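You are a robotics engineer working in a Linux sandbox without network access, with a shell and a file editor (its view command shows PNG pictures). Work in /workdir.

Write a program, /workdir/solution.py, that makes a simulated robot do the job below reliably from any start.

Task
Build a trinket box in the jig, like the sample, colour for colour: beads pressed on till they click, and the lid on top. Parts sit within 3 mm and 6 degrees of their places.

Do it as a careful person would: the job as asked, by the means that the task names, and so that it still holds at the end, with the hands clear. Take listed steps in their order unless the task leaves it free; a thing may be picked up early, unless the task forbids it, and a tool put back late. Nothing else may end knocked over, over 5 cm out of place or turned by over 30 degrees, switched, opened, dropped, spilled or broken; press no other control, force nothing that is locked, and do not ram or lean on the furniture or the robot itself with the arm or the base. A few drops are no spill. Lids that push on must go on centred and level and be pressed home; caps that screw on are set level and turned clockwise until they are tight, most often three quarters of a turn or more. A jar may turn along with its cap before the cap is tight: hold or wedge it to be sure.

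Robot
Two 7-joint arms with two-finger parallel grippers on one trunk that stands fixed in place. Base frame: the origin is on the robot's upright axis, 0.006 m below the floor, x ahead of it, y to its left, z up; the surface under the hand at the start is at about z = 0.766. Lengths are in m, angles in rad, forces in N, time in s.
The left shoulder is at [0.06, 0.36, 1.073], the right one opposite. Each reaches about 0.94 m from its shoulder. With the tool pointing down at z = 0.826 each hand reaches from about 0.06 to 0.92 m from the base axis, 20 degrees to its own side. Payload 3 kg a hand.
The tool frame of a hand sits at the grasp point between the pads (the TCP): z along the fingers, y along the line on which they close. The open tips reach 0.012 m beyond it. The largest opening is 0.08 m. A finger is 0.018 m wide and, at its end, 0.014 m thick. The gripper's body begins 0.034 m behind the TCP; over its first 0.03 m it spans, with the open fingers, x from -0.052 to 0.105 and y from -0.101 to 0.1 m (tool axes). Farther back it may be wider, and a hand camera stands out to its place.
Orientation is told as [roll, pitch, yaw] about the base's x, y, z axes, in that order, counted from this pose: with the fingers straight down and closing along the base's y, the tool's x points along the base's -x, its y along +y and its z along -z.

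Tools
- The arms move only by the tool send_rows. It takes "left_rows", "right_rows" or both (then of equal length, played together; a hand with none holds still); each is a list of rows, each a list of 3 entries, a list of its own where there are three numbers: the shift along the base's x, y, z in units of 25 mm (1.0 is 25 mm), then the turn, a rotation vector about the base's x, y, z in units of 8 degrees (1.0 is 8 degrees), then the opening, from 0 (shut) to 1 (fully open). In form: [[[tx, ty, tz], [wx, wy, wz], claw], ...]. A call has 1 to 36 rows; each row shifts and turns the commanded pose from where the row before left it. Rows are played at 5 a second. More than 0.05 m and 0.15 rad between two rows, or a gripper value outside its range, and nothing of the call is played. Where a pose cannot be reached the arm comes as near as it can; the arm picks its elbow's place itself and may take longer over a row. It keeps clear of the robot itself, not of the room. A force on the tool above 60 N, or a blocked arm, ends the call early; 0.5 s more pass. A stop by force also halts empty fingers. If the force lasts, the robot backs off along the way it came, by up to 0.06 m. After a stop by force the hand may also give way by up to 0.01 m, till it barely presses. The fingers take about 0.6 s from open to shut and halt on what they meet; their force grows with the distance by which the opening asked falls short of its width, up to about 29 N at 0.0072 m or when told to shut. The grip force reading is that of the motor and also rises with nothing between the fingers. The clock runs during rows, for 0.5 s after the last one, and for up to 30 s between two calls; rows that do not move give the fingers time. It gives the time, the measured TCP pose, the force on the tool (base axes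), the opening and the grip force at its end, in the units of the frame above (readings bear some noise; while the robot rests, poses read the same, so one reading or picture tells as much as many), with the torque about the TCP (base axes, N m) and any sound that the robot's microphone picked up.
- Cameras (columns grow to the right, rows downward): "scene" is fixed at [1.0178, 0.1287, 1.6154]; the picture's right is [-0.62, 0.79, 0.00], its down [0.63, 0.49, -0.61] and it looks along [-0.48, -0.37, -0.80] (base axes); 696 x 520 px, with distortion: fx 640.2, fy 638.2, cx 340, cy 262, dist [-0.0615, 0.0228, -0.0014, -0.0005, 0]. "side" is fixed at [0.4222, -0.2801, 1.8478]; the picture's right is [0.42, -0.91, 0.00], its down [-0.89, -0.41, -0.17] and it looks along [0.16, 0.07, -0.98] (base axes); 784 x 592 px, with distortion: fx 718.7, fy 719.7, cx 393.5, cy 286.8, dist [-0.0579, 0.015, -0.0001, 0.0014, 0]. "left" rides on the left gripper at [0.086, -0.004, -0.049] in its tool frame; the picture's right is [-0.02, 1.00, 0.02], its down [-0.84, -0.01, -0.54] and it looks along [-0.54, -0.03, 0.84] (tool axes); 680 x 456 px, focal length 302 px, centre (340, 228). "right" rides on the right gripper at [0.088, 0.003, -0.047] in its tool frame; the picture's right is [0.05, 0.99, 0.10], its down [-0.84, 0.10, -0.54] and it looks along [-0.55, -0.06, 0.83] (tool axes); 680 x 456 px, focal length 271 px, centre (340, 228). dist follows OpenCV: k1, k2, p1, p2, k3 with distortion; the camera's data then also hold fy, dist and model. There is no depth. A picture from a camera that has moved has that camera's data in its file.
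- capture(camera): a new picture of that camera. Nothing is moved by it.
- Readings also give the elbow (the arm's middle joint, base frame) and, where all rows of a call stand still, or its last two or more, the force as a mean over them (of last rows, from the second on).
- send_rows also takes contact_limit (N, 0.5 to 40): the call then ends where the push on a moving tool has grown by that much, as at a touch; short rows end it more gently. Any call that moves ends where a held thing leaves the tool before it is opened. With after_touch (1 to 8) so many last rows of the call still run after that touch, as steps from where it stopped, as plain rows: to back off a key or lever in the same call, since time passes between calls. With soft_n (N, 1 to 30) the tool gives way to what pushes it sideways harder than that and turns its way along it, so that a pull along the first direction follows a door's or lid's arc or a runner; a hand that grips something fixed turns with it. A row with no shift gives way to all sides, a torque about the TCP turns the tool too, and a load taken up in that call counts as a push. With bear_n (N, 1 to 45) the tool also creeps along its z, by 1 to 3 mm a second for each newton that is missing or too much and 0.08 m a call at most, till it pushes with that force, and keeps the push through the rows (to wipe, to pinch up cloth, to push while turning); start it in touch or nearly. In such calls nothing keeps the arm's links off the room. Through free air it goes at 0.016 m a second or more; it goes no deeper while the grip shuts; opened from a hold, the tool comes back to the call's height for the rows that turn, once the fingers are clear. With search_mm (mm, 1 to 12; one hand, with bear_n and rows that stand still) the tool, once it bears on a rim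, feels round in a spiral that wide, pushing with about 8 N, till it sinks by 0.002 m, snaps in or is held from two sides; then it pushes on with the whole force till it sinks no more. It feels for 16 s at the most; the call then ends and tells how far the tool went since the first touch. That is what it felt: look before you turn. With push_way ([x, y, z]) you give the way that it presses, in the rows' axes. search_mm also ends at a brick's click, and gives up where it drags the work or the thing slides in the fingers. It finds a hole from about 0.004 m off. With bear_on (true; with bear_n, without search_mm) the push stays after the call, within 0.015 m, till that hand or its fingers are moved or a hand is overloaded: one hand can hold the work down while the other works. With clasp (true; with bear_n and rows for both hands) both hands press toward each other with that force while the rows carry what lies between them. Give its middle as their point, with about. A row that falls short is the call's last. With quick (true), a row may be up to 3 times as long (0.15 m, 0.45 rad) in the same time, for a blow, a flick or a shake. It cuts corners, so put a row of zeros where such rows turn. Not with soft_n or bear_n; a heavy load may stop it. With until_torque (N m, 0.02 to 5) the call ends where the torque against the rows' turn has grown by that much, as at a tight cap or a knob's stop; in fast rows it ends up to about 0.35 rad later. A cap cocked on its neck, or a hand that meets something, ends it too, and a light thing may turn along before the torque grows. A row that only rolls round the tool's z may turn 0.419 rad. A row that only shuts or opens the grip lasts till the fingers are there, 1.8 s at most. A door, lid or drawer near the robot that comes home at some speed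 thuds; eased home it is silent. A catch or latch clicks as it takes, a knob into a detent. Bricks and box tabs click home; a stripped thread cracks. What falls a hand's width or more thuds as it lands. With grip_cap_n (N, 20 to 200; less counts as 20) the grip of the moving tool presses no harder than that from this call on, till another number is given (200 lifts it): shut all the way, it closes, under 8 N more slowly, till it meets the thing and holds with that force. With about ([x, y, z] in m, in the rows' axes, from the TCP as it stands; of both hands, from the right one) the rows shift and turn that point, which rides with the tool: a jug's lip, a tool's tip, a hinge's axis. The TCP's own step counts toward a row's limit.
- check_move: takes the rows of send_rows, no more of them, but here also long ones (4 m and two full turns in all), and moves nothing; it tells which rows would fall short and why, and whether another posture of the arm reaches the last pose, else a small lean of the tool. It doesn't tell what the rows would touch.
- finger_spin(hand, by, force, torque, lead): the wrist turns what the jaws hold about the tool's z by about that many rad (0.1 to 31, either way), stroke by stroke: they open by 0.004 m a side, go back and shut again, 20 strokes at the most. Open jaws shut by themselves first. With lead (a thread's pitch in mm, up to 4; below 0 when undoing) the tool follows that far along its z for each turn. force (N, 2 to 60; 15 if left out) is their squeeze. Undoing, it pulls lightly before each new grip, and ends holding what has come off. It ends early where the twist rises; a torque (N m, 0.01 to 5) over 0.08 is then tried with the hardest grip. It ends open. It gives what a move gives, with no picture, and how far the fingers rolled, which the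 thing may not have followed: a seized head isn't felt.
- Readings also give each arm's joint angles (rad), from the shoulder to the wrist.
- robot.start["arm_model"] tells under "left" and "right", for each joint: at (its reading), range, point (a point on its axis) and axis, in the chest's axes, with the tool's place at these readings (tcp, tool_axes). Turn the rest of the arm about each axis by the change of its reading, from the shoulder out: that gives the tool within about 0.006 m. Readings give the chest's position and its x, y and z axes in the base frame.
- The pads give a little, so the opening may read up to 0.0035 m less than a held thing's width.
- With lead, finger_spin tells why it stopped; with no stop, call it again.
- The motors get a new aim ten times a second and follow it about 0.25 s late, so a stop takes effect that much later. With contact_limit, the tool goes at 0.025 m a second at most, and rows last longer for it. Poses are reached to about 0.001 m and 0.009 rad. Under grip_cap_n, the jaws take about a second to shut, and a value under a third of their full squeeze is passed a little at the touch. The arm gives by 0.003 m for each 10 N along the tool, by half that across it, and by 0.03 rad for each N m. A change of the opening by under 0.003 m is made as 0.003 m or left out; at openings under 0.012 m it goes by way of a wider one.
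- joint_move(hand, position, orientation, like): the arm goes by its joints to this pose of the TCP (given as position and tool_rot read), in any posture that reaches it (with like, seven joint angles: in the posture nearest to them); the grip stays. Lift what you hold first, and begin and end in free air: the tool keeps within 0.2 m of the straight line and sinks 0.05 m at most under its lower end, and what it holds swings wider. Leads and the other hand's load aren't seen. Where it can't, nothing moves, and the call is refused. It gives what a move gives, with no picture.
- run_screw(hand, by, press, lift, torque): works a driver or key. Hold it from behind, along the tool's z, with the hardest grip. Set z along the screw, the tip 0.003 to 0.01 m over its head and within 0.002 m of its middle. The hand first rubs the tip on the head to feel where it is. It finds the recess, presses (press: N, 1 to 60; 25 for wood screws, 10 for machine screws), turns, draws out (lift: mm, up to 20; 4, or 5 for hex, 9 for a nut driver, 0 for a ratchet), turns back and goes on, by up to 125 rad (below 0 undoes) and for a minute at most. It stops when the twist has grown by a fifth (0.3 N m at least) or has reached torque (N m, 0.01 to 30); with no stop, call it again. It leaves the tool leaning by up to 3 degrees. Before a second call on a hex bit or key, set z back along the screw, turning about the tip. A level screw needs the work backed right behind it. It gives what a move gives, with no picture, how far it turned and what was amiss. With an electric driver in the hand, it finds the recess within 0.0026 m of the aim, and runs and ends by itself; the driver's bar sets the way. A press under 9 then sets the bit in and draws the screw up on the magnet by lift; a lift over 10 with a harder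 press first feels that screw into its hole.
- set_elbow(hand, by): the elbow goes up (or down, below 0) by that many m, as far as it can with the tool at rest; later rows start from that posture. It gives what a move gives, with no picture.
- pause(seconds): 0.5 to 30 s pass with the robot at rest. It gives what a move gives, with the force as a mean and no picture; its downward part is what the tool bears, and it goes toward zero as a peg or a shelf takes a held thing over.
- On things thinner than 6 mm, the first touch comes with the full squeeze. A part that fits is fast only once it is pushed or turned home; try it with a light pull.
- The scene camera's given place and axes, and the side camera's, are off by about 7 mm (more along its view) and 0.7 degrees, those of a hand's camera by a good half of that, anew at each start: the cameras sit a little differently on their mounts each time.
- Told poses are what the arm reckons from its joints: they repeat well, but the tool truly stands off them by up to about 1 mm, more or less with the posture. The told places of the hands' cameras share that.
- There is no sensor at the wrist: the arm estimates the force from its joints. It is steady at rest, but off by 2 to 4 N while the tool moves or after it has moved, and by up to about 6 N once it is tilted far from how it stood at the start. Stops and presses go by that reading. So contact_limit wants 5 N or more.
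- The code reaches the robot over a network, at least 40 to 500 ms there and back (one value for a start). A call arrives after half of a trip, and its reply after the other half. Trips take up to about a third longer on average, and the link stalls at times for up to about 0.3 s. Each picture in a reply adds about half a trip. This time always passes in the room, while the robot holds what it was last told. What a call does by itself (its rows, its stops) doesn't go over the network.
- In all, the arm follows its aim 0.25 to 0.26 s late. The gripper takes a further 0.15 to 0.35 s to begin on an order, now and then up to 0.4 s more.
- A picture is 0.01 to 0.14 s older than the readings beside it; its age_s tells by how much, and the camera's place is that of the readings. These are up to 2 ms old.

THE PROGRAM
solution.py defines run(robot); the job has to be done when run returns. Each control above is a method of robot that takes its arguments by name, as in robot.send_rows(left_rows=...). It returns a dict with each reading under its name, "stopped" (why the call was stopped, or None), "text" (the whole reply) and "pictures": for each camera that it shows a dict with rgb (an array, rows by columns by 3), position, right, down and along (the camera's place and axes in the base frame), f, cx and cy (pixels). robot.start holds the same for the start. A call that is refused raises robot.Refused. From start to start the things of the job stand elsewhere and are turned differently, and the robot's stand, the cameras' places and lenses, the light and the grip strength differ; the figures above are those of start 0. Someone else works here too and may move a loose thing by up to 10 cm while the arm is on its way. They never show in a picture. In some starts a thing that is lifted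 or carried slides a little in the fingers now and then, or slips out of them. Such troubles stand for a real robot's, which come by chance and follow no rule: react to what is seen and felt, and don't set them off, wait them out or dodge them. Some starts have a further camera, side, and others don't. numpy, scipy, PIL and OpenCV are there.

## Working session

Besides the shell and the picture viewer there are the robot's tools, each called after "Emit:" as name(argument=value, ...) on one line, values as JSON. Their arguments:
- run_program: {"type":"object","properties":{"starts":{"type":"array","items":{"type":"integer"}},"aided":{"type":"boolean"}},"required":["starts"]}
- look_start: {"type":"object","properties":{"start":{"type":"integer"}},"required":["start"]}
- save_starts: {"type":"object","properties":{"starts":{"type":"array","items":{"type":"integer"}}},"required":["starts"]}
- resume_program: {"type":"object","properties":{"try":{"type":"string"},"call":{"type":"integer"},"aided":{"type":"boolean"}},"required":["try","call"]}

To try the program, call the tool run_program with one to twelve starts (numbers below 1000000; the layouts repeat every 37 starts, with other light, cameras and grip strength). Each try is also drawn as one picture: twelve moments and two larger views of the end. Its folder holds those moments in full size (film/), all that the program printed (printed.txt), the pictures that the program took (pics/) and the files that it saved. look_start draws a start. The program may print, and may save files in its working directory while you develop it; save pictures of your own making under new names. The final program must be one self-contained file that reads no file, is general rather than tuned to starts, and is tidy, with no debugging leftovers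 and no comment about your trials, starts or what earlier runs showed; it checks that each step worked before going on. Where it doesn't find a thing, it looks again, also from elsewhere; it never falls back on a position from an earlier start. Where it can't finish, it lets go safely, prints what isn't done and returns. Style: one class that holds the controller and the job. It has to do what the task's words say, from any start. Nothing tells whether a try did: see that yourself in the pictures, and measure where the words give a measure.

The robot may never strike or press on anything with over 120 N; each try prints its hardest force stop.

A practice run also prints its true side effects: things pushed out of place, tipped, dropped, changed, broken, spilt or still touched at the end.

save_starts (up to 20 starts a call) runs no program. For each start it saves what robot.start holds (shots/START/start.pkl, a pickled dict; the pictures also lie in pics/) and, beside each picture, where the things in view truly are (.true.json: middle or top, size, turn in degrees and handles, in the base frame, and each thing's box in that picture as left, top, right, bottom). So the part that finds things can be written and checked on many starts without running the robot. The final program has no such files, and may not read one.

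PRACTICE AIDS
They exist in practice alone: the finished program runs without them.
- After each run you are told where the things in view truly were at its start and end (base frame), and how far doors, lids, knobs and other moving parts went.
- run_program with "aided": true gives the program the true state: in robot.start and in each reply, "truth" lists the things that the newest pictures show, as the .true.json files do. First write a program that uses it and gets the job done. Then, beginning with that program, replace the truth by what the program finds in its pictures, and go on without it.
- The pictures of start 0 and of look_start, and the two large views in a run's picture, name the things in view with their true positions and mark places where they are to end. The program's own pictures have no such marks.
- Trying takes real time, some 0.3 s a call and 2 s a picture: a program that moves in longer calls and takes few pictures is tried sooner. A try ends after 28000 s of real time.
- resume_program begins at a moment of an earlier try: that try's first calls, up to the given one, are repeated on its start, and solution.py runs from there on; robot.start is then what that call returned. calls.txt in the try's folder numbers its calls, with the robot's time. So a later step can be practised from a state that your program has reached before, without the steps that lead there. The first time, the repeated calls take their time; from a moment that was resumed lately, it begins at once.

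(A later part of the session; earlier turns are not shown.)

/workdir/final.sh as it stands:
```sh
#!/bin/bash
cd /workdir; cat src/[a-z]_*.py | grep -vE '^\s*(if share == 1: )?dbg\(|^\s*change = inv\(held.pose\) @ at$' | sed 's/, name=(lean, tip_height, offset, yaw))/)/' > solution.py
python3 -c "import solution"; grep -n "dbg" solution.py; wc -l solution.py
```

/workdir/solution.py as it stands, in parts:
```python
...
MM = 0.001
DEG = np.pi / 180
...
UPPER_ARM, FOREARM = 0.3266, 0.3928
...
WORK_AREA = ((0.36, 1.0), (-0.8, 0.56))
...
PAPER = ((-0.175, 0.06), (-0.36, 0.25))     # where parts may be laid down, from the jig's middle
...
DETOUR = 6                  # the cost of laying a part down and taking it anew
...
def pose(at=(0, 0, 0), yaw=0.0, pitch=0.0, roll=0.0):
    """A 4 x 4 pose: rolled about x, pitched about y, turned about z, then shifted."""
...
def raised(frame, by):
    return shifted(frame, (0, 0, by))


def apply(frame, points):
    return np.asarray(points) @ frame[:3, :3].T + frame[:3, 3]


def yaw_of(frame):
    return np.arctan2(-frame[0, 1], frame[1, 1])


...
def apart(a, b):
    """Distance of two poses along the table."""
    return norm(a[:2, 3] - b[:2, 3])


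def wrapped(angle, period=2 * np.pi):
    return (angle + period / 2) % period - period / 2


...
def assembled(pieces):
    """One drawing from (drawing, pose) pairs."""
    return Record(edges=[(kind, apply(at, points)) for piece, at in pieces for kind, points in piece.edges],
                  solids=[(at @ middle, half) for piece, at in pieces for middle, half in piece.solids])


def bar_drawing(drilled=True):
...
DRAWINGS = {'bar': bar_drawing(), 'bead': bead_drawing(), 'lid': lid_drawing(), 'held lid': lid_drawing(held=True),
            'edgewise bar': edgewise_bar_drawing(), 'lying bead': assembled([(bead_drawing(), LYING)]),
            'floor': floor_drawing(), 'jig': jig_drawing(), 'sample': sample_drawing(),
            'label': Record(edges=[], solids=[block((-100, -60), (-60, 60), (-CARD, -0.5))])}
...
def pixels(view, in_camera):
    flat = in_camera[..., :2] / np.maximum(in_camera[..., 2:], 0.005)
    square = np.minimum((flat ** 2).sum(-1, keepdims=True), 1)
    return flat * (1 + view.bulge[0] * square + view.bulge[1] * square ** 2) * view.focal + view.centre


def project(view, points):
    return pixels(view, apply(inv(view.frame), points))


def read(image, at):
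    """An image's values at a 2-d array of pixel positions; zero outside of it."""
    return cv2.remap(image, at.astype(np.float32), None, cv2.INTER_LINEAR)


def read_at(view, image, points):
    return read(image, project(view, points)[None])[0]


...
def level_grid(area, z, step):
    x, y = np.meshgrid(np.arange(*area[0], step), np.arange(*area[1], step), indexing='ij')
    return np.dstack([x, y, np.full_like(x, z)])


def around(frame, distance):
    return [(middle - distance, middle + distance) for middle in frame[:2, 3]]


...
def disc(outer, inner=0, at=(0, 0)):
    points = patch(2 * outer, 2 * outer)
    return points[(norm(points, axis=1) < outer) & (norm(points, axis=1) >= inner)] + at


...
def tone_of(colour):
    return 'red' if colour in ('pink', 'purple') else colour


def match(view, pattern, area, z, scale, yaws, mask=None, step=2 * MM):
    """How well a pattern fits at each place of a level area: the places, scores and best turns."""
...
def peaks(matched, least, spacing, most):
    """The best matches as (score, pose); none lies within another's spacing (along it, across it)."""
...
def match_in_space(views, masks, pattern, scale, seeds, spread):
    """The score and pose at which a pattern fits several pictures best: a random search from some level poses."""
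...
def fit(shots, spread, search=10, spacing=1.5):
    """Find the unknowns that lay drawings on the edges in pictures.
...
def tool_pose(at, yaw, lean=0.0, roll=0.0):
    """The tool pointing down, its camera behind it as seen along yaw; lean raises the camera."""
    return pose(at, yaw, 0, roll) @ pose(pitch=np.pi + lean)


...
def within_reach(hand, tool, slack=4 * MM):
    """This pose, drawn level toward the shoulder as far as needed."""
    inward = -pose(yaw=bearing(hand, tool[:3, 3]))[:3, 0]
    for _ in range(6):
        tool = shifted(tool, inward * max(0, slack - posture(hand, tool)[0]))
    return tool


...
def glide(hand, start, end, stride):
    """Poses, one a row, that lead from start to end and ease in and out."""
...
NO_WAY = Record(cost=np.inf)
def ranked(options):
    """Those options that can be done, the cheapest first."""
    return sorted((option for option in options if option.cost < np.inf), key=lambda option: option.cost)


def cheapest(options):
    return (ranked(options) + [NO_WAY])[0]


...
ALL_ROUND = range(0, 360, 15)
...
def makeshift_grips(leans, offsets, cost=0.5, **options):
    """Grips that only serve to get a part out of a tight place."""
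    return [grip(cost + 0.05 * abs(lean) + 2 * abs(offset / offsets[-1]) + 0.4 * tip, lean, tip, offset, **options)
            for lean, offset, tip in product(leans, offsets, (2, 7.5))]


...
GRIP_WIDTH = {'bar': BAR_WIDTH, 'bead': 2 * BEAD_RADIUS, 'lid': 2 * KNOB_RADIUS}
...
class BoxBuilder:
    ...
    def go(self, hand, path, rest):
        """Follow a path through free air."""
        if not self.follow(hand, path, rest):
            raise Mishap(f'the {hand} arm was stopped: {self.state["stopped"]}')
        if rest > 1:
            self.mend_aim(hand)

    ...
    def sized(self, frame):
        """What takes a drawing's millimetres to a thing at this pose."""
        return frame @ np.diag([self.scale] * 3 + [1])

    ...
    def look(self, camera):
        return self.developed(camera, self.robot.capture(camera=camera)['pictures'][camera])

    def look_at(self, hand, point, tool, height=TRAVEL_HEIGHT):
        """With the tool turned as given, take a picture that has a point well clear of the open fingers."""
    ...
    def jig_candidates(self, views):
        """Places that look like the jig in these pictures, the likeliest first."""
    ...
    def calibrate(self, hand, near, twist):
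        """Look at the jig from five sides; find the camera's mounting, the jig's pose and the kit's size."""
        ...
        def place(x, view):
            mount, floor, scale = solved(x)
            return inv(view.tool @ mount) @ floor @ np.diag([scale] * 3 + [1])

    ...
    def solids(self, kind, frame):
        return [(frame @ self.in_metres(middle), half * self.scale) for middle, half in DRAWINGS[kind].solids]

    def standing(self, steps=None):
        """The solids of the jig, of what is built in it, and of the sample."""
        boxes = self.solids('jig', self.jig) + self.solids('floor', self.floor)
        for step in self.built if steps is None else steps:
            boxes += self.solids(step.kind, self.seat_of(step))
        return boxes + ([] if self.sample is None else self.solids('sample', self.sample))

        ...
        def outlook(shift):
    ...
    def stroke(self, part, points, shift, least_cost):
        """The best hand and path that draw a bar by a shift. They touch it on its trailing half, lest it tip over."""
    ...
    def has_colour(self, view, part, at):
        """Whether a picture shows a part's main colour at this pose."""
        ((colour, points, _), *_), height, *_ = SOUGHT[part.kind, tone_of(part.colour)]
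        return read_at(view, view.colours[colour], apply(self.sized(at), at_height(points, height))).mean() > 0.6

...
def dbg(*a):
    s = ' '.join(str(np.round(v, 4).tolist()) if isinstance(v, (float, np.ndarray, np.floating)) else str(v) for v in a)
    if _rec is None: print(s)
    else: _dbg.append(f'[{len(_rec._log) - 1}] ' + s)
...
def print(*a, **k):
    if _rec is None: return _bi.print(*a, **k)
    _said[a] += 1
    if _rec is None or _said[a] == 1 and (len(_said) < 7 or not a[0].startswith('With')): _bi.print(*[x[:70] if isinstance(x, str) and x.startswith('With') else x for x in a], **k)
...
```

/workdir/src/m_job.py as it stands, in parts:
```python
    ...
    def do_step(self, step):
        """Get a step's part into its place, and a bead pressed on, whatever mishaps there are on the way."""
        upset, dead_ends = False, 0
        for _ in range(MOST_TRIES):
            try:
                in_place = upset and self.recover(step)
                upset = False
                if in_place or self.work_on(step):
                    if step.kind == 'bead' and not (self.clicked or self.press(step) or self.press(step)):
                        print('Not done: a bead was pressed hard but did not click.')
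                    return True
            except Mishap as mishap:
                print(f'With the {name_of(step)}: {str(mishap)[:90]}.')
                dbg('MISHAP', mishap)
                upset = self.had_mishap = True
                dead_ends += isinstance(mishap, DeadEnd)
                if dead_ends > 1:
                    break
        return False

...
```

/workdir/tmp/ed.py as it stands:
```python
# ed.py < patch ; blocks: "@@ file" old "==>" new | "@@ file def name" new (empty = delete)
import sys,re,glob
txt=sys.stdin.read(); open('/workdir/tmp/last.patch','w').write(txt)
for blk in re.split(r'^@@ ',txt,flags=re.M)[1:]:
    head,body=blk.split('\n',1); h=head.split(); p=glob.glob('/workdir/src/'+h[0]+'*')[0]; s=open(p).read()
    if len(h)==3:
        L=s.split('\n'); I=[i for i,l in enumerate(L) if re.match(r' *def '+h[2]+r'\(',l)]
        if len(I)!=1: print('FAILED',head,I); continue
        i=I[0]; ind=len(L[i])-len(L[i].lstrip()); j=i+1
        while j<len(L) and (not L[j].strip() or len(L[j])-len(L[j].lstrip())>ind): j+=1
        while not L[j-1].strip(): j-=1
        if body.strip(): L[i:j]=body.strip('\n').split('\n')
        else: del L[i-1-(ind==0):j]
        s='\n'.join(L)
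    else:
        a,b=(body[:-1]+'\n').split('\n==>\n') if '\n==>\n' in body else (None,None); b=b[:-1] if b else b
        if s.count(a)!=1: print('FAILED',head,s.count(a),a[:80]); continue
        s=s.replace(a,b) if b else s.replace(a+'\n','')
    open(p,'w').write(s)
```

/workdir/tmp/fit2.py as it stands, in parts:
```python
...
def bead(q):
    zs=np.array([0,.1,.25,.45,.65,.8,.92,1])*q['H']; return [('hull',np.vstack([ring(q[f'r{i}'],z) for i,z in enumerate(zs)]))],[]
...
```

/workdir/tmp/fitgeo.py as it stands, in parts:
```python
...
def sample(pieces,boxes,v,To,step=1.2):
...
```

```bash
cd /workdir && cp -r src tmp/src_v7 && ./final.sh && cp solution.py tmp/final_v7.py && cat > tmp/wrap.py <<'E'
import glob, io, tokenize, re
LIM=120
def wrap_file(path):
    changed=True; manual=[]
    while changed:
        changed=False; manual=[]
        text=open(path).read(); lines=text.split('\n')
        toks=[]
        try:
            for t in tokenize.generate_tokens(io.StringIO(text).readline): toks.append(t)
        except Exception as e: print(path,e)
        stack=[]; cands={}
        prev=None
        for t in toks:
            if t.type==tokenize.OP and t.string in ')]}': stack.pop()
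            if stack and prev is not None and prev.end[0]==t.start[0]:
                kind=None
                if prev.string==',' and t.string not in ')]}': kind=1
                elif t.string in('for','and','or') : kind=0
                elif t.string=='if': kind=0.5
                if kind is not None:
                    cands.setdefault(t.start[0],[]).append((len(stack),kind,t.start[1],stack[-1]))
            if t.type==tokenize.OP and t.string in '([{': stack.append(t.end[1])
            prev=t
        for n,l in enumerate(lines,1):
            if len(l)>LIM and 'dbg(' not in l:
                ok=[(d,k,-c,ind) for d,k,c,ind in cands.get(n,[]) if c<=LIM+1 and ind+len(l)-c<=LIM and c-ind>8]
                if ok:
                    d,k,c,ind=min(ok); c=-c
                    if ind<75:
                        lines[n-1]=l[:c].rstrip()+'\n'+' '*ind+l[c:]
                        open(path,'w').write('\n'.join(lines)); changed=True; break
                manual.append(l)
    return manual
for p in sorted(glob.glob('src/[a-z]_*.py')):
    for l in wrap_file(p): print(p[4:6],l)
E
python3 tmp/wrap.py; echo; diff tmp/src_v7 src | grep '^>' | cut -c3-
```

```text
1797 solution.py
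d_ # For each kind and tone: the pattern, its height, the step of its turns, the room that one takes, and how many there are.
e_     bend = np.arctan2(out, -z) - np.arccos(min(1, (FOREARM ** 2 + span ** 2 - UPPER_ARM ** 2) / (2 * FOREARM * span))) - 12 * DEG
f_         grid = level_grid(WORK_AREA, self.table, 4 * MM) if self.jig is None else apply(self.jig, level_grid(PAPER, 0, 3 * MM))
g_             return np.r_[np.ravel([pixels(view, apply(place(x, view), marks)) - project(view, apply(self.sized(floor), marks))
h_             if (thing.kind, tone_of(thing.colour)) == (kind, tone_of(colour)) or (thing.kind, colour) == ('lid', 'plain'):
h_         if score < (0.7 if kind == 'lid' else 0.33) or not 0 < at[2, 3] - self.table < 0.11 or apply(inv(self.jig), at[:3, 3])[0] > 0.125:
i_             width = (GRIP_WIDTH[part.kind] * self.scale + 0.02 * abs(np.sin(yaw)) + 0.012 * abs(np.sin(roll))) / np.cos(yaw)
i_         """The best way to bring a part to its seat with this grip: its turn and roll, and how far it slides by itself."""
i_         room = np.minimum(cKDTree(points[:, :2]).query(grid[..., :2])[0], 0.08) - 0.1 * norm(grid - part.pose[:3, 3], axis=2)
i_             if min(rooms) < min(rooms[0] - MM, 0.011) or after.min() < PAPER[0][0] or after.max() > max(before.max(), 0.085):
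j_         """Pass an edgewise bar to the other hand, which takes it a quarter turn further round, and so with its holes up."""
j_             if share > (0.55 if step.kind == 'bead' else 0.66) and apart(at, seat) < 2.6 * MM and self.has_colour(view, step, seat):
m_         """Tell how a bead lies: by a picture from above if it looks round in that and nothing was upset, else from all sides."""

    walls = Record(edges=[],
                   solids=[block((-56, 56), (-56, 56), (0, WALL_TOP - 1)), block((-60, 60), (-60, 60), (-CARD, 3))])
    return assembled([(Record(edges=bar.edges[1:2], solids=bar.solids),
                       pose((0, BAR_HEIGHT / 2, BAR_WIDTH / 2), roll=np.pi / 2))])
    steps = ((0.009, 0, 0.014, -0.006, 0.012), (0.01, 0.009, 0.02, -0.014, -0.006),
             (0.011, 0.012, 0.026, -0.034, -0.014))
BEAD_PATTERN = [('bead', disc(7), 0.6), ('bead', disc(17, 12), -0.6), ('plain', disc(7), 0.4),
                ('plain', disc(17, 12), -0.4)]
    terms = [(view, cv2.GaussianBlur(view.colours[colour] * mask, (0, 0), 2), chance.permutation(points)[:60] * scale,
              weight)
         'lid': [grip(0.05 * abs(lean - 10), lean, 14, yaw=yaw)
                 for lean, yaw in product((10, 0, 25, 38), range(0, 180, 30))]}
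                               makeshift_grips((0, 20, 40, -15), (0, -5), DETOUR
                                               if yaw % 90 else 0, yaw=yaw, turns=(0,))],
        {'bar': (1.5, 0.6, 1.2, 0.4, 2.5, 0.4), 'bead': (1.2, 0.6, 0.4, 0.01, 0.01, 0.01),
         'lid': (1.5, 0.6, 1.2, 3, 2, 2)}.items()}
        rows = [[((b[:3, 3] - a[:3, 3]) / ROW_SHIFT).tolist(), (turn_between(a, b) / ROW_TURN).tolist(),
                 self.claw[hand]]
            self.go(hand, [within_reach(hand, tool, 0)
                           for tool in glide(hand, self.aim[hand], raised(self.aim[hand], by), 0.016)], 2)
            self.command(self.robot.joint_move, hand=hand, position=place[:3, 3].tolist(), orientation=[0, 0, 0],
                         like=REST_POSTURE)
        fine, share = fit([(view, drawing, lambda x, view=view: place(rough + x, view)) for view, _ in sights], spread,
                          search=0)
            if any(self.calibrate(hand, near, twist)
                   for near in (self.jig_candidates(views) if self.jig is None else [self.jig])):
            views = [self.look_at(hand, point, tool_pose(point, twist * DEG), 0.3)
                     for point in points] + [self.look('scene')]
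        tries = [self.measure(view, 'lying bead', guess @ pose(yaw=yaw * DEG), 5)
                 for yaw in range(0, 360, 30) if share < 0.85]
            darkness = 1 - read_at(view, view.rgb,
                                   inner).sum(1).mean() / (np.percentile(read_at(view, view.rgb, rim).sum(1), 25) + 1)
        end = max([pose(middle)] + [pose(middle, yaw * DEG, pitch * DEG) for yaw in range(0, 360, 6)
                                    for pitch in (82, 90, 98)],
                                            np.arange(0, 180, 2 * turn_step) * DEG, mask), 0.2, np.multiply(room, MM),
                                      2)]
        score, at = match_in_space(views, masks, pattern, self.scale, seeds,
                                   np.r_[0.012, 0.012, 0.02, np.radians((10, *tilts))])
                seen = {name: read_at(view, view.colours[name] * view.clear, face)
                        for name in ('red', 'plain', 'green')}
        boxes = self.standing(steps) + self.solids('label',
                                                   pose(self.sample[:3, 3], wrapped(yaw_of(self.sample), np.pi)))
        cost += 4 * sum(apart(tool, other) < 0.01 and norm(turn_between(tool, other)) < 12 * DEG
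                        for other in self.blocked)
                    best = cheapest([best, Record(cost=cost, tool=tool, opening=width + spare,
                                                  part=tool @ inv(grip.tool))])
                best = ranked(best + [Record(cost=grip.cost + take.cost, part=part, hand=hand, grip=grip,
                                             take=take)])[:most]
                best = cheapest([best, self.stroke(part, points[points[:, 2] > self.table + 8 * MM], option.shift,
                                                   option.cost)])
            best = cheapest([best, Record(cost=cost, action='drag', part=part, hand=hand,
                                          take=Record(tool=start, opening=0),
        return (apart(part.pose, self.jig) < 0.13
                and cheapest(self.takings(part, points, MOVING_GRIPS[part.kind], 1)).cost > DETOUR
            if min(hand_room(held.hand, lower, 0.016, points),
                   self.room_around(held.kind, lower @ held.pose, points)) < 0.011:
        path = [within_reach(hand, raised(tool, self.table + height - tool[2, 3]))
                for tool, height in zip(path, heights)]
        view.in_front += [(middle, half + 2 * MM)
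                          for middle, half in self.solids(held.kind, inv(self.mount[held.hand]) @ held.pose)]
                                                              else DRAWINGS[step.kind], step.seat)
                                                             for step in self.built])
        spots = [(share, 0.11 * np.exp(1j * (np.angle(start) + share * sweep)))
                 for share in np.arange(1, count + 1) / (count + 0.7)]
                          for hand, yaw, lean in product(SIDE, range(0, 360, 15), range(-20, 31, 5))),
                         key=lambda way: cost(*way))
        needed, known = (Counter((part.kind, part.colour) for part in parts)
                         for parts in (self.steps, self.built + self.loose))
        bead.pose, bead.upright = pose(bead.pose[:3, 3],
                                       np.arctan2(-way[1], -way[0])), plainness < 0.2 and roundness > 0.82
        neighbours = [other for other in self.loose if not alike(other, step)
                      and any(apart(other.pose, part.pose) < 0.08 for part in parts)]
        print('Not done: the box lacks ' + ', '.join(lacking.elements()) + '.'
              if lacking else 'All parts are in their places.')
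```

```bash
cd /workdir && python3 tmp/ed.py <<'E'
@@ d_
# For each kind and tone: the pattern, its height, the step of its turns, the room that one takes, and how many there are.
==>
# For each kind and tone: the pattern, its height, the step of its turns, the room that one takes, and their number.
@@ d_
BEAD_PATTERN = [('bead', disc(7), 0.6), ('bead', disc(17, 12), -0.6), ('plain', disc(7), 0.4),
                ('plain', disc(17, 12), -0.4)]
==>
BEAD_PATTERN = [('bead', disc(7), 0.6), ('bead', disc(17, 12), -0.6),
                ('plain', disc(7), 0.4), ('plain', disc(17, 12), -0.4)]
@@ d_
    terms = [(view, cv2.GaussianBlur(view.colours[colour] * mask, (0, 0), 2), chance.permutation(points)[:60] * scale,
              weight)
==>
    terms = [(view, cv2.GaussianBlur(view.colours[colour] * mask, (0, 0), 2),
              chance.permutation(points)[:60] * scale, weight)
@@ e_
    bend = np.arctan2(out, -z) - np.arccos(min(1, (FOREARM ** 2 + span ** 2 - UPPER_ARM ** 2) / (2 * FOREARM * span))) - 12 * DEG
==>
    at_wrist = np.arccos(min(1, (FOREARM ** 2 + span ** 2 - UPPER_ARM ** 2) / (2 * FOREARM * span)))
    bend = np.arctan2(out, -z) - at_wrist - 12 * DEG
@@ e_
                'lying bead': [option for yaw in ALL_ROUND for option in
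                               makeshift_grips((0, 20, 40, -15), (0, -5), DETOUR
                                               if yaw % 90 else 0, yaw=yaw, turns=(0,))],
==>
                'lying bead': [option for yaw in ALL_ROUND
                               for option in makeshift_grips((0, 20, 40, -15), (0, -5), DETOUR if yaw % 90 else 0,
                                                             yaw=yaw, turns=(0,))],
@@ e_
PLAY = {kind: np.multiply(play, [MM] * 3 + [DEG] * 3) for kind, play in
        {'bar': (1.5, 0.6, 1.2, 0.4, 2.5, 0.4), 'bead': (1.2, 0.6, 0.4, 0.01, 0.01, 0.01),
         'lid': (1.5, 0.6, 1.2, 3, 2, 2)}.items()}
==>
PLAY = {kind: np.multiply(play, [MM] * 3 + [DEG] * 3)
        for kind, play in {'bar': (1.5, 0.6, 1.2, 0.4, 2.5, 0.4), 'bead': (1.2, 0.6, 0.4, 0.01, 0.01, 0.01),
                           'lid': (1.5, 0.6, 1.2, 3, 2, 2)}.items()}
@@ f_
        grid = level_grid(WORK_AREA, self.table, 4 * MM) if self.jig is None else apply(self.jig, level_grid(PAPER, 0, 3 * MM))
==>
        if self.jig is None:
            grid = level_grid(WORK_AREA, self.table, 4 * MM)
        else:
            grid = apply(self.jig, level_grid(PAPER, 0, 3 * MM))
@@ f_
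            self.go(hand, [within_reach(hand, tool, 0)
                           for tool in glide(hand, self.aim[hand], raised(self.aim[hand], by), 0.016)], 2)
==>
            path = glide(hand, self.aim[hand], raised(self.aim[hand], by), 0.016)
            self.go(hand, [within_reach(hand, tool, 0) for tool in path], 2)
@@ g_
            return np.r_[np.ravel([pixels(view, apply(place(x, view), marks)) - project(view, apply(self.sized(floor), marks))
                                   for view, floor in sights]), x / spread]
==>
            off = [pixels(view, apply(place(x, view), marks)) - project(view, apply(self.sized(floor), marks))
                   for view, floor in sights]
            return np.r_[np.ravel(off), x / spread]
@@ g_
        fine, share = fit([(view, drawing, lambda x, view=view: place(rough + x, view)) for view, _ in sights], spread,
                          search=0)
==>
        fine, share = fit([(view, drawing, lambda x, view=view: place(rough + x, view)) for view, _ in sights],
                          spread, search=0)
@@ g_
            if any(self.calibrate(hand, near, twist)
                   for near in (self.jig_candidates(views) if self.jig is None else [self.jig])):
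==>
            places = self.jig_candidates(views) if self.jig is None else [self.jig]
            if any(self.calibrate(hand, near, twist) for near in places):
@@ g_
            views = [self.look_at(hand, point, tool_pose(point, twist * DEG), 0.3)
                     for point in points] + [self.look('scene')]
==>
            views = [self.look_at(hand, point, tool_pose(point, twist * DEG), 0.3) for point in points]
            views.append(self.look('scene'))
@@ h_
            darkness = 1 - read_at(view, view.rgb,
                                   inner).sum(1).mean() / (np.percentile(read_at(view, view.rgb, rim).sum(1), 25) + 1)
==>
            inner_light, rim_light = (read_at(view, view.rgb, points).sum(1) for points in (inner, rim))
            darkness = 1 - inner_light.mean() / (np.percentile(rim_light, 25) + 1)
@@ h_
        end = max([pose(middle)] + [pose(middle, yaw * DEG, pitch * DEG) for yaw in range(0, 360, 6)
                                    for pitch in (82, 90, 98)],
                  key=plainness)
==>
        sideways = [pose(middle, yaw * DEG, pitch * DEG) for yaw in range(0, 360, 6) for pitch in (82, 90, 98)]
        end = max([pose(middle)] + sideways, key=plainness)
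@@ h_
            if (thing.kind, tone_of(thing.colour)) == (kind, tone_of(colour)) or (thing.kind, colour) == ('lid', 'plain'):
==>
            looks_alike = (thing.kind, tone_of(thing.colour)) == (kind, tone_of(colour))
            if looks_alike or (thing.kind, colour) == ('lid', 'plain'):
@@ h_
        seeds = [seed for (view, mask), z in product(zip(views, masks), (0.01, 0.045, 0.08))
                 for _, seed in peaks(match(view, pattern, around(near, 0.17), self.table + z, self.scale,
                                            np.arange(0, 180, 2 * turn_step) * DEG, mask), 0.2, np.multiply(room, MM),
                                      2)]
==>
        seeds = []
        for (view, mask), z in product(zip(views, masks), (0.01, 0.045, 0.08)):
            matched = match(view, pattern, around(near, 0.17), self.table + z, self.scale,
                            np.arange(0, 180, 2 * turn_step) * DEG, mask)
            seeds += [seed for _, seed in peaks(matched, 0.2, np.multiply(room, MM), 2)]
@@ h_
        score, at = match_in_space(views, masks, pattern, self.scale, seeds,
                                   np.r_[0.012, 0.012, 0.02, np.radians((10, *tilts))])
==>
        spread = np.r_[0.012, 0.012, 0.02, np.radians((10, *tilts))]
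        score, at = match_in_space(views, masks, pattern, self.scale, seeds, spread)
@@ h_
        if score < (0.7 if kind == 'lid' else 0.33) or not 0 < at[2, 3] - self.table < 0.11 or apply(inv(self.jig), at[:3, 3])[0] > 0.125:
==>
        ahead, _, height = apply(inv(self.jig), at[:3, 3])
        if score < (0.7 if kind == 'lid' else 0.33) or not 0 < height < 0.11 or ahead > 0.125:
@@ i_
        boxes = self.standing(steps) + self.solids('label',
                                                   pose(self.sample[:3, 3], wrapped(yaw_of(self.sample), np.pi)))
==>
        label = pose(self.sample[:3, 3], wrapped(yaw_of(self.sample), np.pi))
        boxes = self.standing(steps) + self.solids('label', label)
@@ i_
            width = (GRIP_WIDTH[part.kind] * self.scale + 0.02 * abs(np.sin(yaw)) + 0.012 * abs(np.sin(roll))) / np.cos(yaw)
==>
            slant = 0.02 * abs(np.sin(yaw)) + 0.012 * abs(np.sin(roll))
            width = (GRIP_WIDTH[part.kind] * self.scale + slant) / np.cos(yaw)
@@ i_
        """The best way to bring a part to its seat with this grip: its turn and roll, and how far it slides by itself."""
==>
        """The best way to bring a part to its seat with this grip: its turn and roll, and how far it slides alone."""
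@@ i_
        room = np.minimum(cKDTree(points[:, :2]).query(grid[..., :2])[0], 0.08) - 0.1 * norm(grid - part.pose[:3, 3], axis=2)
        room -= 0.1 * abs(apply(inv(self.jig), grid)[..., 0] + 0.09)
==>
        room = np.minimum(cKDTree(points[:, :2]).query(grid[..., :2])[0], 0.08)
        room -= 0.1 * (norm(grid - part.pose[:3, 3], axis=2) + abs(apply(inv(self.jig), grid)[..., 0] + 0.09))
@@ i_
            if min(rooms) < min(rooms[0] - MM, 0.011) or after.min() < PAPER[0][0] or after.max() > max(before.max(), 0.085):
==>
            too_far = after.min() < PAPER[0][0] or after.max() > max(before.max(), 0.085)
            if too_far or min(rooms) < min(rooms[0] - MM, 0.011):
@@ i_
        best = NO_WAY
        for option in ranked(outlook(
==>
        best, tall = NO_WAY, points[points[:, 2] > self.table + 8 * MM]
        for option in ranked(outlook(
@@ i_
                best = cheapest([best, self.stroke(part, points[points[:, 2] > self.table + 8 * MM], option.shift,
                                                   option.cost)])
==>
                best = cheapest([best, self.stroke(part, tall, option.shift, option.cost)])
@@ i_
                                          take=Record(tool=start, opening=0),
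                                          path=path, shift=shift)])
==>
                                          take=Record(tool=start, opening=0), path=path, shift=shift)])
@@ j_
        """Pass an edgewise bar to the other hand, which takes it a quarter turn further round, and so with its holes up."""
==>
        """Pass an edgewise bar to the other hand, which takes it a quarter turn further round: with its holes up."""
@@ j_
            if share > (0.55 if step.kind == 'bead' else 0.66) and apart(at, seat) < 2.6 * MM and self.has_colour(view, step, seat):
==>
            outlined = share > (0.55 if step.kind == 'bead' else 0.66)
            if outlined and apart(at, seat) < 2.6 * MM and self.has_colour(view, step, seat):
@@ j_
        drawing = assembled([(DRAWINGS['floor'], pose())] + [(bar_drawing(drilled=False) if step.kind == 'bar'
                                                              else DRAWINGS[step.kind], step.seat)
                                                             for step in self.built])
==>
        fitted = [(bar_drawing(drilled=False) if step.kind == 'bar' else DRAWINGS[step.kind], step.seat)
                  for step in self.built]
        drawing = assembled([(DRAWINGS['floor'], pose())] + fitted)
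@@ m_
        """Tell how a bead lies: by a picture from above if it looks round in that and nothing was upset, else from all sides."""
==>
        """Tell how a bead lies: by one picture if it looks round in that and nothing was upset, else from all sides."""
@@ m_
        bead.pose, bead.upright = pose(bead.pose[:3, 3],
                                       np.arctan2(-way[1], -way[0])), plainness < 0.2 and roundness > 0.82
==>
        bead.pose = pose(bead.pose[:3, 3], np.arctan2(-way[1], -way[0]))
        bead.upright = plainness < 0.2 and roundness > 0.82
@@ m_
        print('Not done: the box lacks ' + ', '.join(lacking.elements()) + '.'
              if lacking else 'All parts are in their places.')
==>
        if lacking:
            print('Not done: the box lacks ' + ', '.join(lacking.elements()) + '.')
        else:
            print('All parts are in their places.')
@@ f_
class DeadEnd(Mishap):
    """No way is seen to go on."""
==>
class DeadEnd(Mishap):
    """No way is seen to go on."""


MISHAPS = (Mishap, ValueError, cv2.error)   # a picture that cannot be worked out counts as one too
E
sed -i 's/except Mishap as mishap/except MISHAPS as mishap/' src/m_job.py; ./final.sh; python3 tmp/unused.py; awk 'length>120' solution.py; ./build.sh src/dev.py; cd tmp; cp a.txt a_old.txt; cp b.txt b_old.txt; timeout 550 sh allplan.sh > /dev/null; for f in a b; do diff <(sed -E 's/ [0-9]+s//g' ${f}_old.txt) <(sed -E 's/ [0-9]+s//g' $f.txt) | head -5; done
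```

```text
1847 solution.py
unused ['__init__']
undefined set() long 0 120
```

```bash
cd /workdir && python3 tmp/ed.py <<'E'
@@ h_
        ahead, _, height = apply(inv(self.jig), at[:3, 3])
        if score < (0.7 if kind == 'lid' else 0.33) or not 0 < height < 0.11 or ahead > 0.125:
==>
        ahead, _, up = apply(inv(self.jig), at[:3, 3])
        if score < (0.7 if kind == 'lid' else 0.33) or not 0 < up < 0.11 or ahead > 0.125:
E
grep -n "def stray_in" -A32 src/h_find.py; cat tmp/drops.py
```

```text
107:    def stray_in(self, views, kind, colour, near):
108-        """A part that lies anyhow, also on or against other things, as pictures from several sides show it."""
109-        pattern, height, turn_step, room, _ = SOUGHT[kind, tone_of(colour)]
110-        known = [(part, part.pose) for part in self.loose] + [(step, self.seat_of(step)) for step in self.built]
111-        boxes = self.solids('sample', self.sample) + (self.standing([]) if colour == 'plain' else [])
112-        for thing, at in known:
113-            looks_alike = (thing.kind, tone_of(thing.colour)) == (kind, tone_of(colour))
114-            if looks_alike or (thing.kind, colour) == ('lid', 'plain'):
115-                boxes += self.solids(thing.kind, at)
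116-        masks = [blanked(view, boxes, 2 * MM) for view in views]
117-        seeds = []
118-        for (view, mask), z in product(zip(views, masks), (0.01, 0.045, 0.08)):
119-            matched = match(view, pattern, around(near, 0.17), self.table + z, self.scale,
120-                            np.arange(0, 180, 2 * turn_step) * DEG, mask)
121-            seeds += [seed for _, seed in peaks(matched, 0.2, np.multiply(room, MM), 2)]
122-        if not seeds:
123-            return None
124-        tilts = {'bar': (25, 0), 'bead': (0, 0), 'lid': (20, 20)}[kind]
125-        spread = np.r_[0.012, 0.012, 0.02, np.radians((10, *tilts))]
126-        score, at = match_in_space(views, masks, pattern, self.scale, seeds, spread)
127-        dbg('stray', kind, colour, score, at[:3, 3], yaw_of(at) / DEG, tilt_of(at) / DEG)
128-        ahead, _, up = apply(inv(self.jig), at[:3, 3])
129-        if score < (0.7 if kind == 'lid' else 0.33) or not 0 < up < 0.11 or ahead > 0.125:
130-            return None
131-        return loose_part(kind, colour, at @ pose((0, 0, -height * self.scale)), astray=True)
132-
133-    def is_gone(self, view, part):
134-        """Whether a picture shows bare paper where a part was."""
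135-        points = apply(self.sized(part.pose), at_height(patch(9 if part.kind == 'bead' else 100, 3), 9))
136-        seen = read_at(view, blanked(view, self.standing(), MM), points)
137-        return seen.mean() > 0.3 and read_at(view, view.colours['paper'], points) @ seen > 0.25 * seen.sum()
138-
139-    def notice(self, view):

# test harness: lets go of held parts at random moments, to exercise the recovery
_plain_follow = BoxBuilder.follow
_DROP_P = {'bar': 0.4, 'bead': 0.6, 'lid': 0.8}
def _follow(b, hand, poses, rest=0, **o):
    if not hasattr(b, '_rng'): b._rng = np.random.default_rng(int(abs(b.aim['left'][0, 3]) * 1e5) + _SEED); b._done = set()
    h = b.held
    if h and not hasattr(h, 'left'):
        h.left = b._rng.integers(3, 48) if len(b.built) not in b._done and b._rng.random() < _DROP_P[h.kind] else 10 ** 6; b._done.add(len(b.built))
    if h and not o and h.left < len(poses) + rest:
        _plain_follow(b, hand, poses[:max(1, h.left)]); T = b.tool(hand)
        b.claw[hand] = 0.33; _plain_follow(b, hand, [], 3); b.claw[hand] = 0; _plain_follow(b, hand, [], 3); h.left = 10 ** 6
        dbg('DROP', len(b.built), name_of(h), (apply(inv(b.jig), T[:3, 3]) * 1000).round())
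        b.state = dict(b.state, stopped='dropped'); return False
    if h: h.left -= len(poses) + rest if not o else -10 ** 6
    return _plain_follow(b, hand, poses, rest, **o)
BoxBuilder.follow = _follow
_SEED = 2
```

```bash
cd /workdir && sed -i 's/^_SEED = 2/_SEED = 3/' tmp/drops.py && ./build.sh src/dev.py tmp/drops.py
```

```text
(no output)
```

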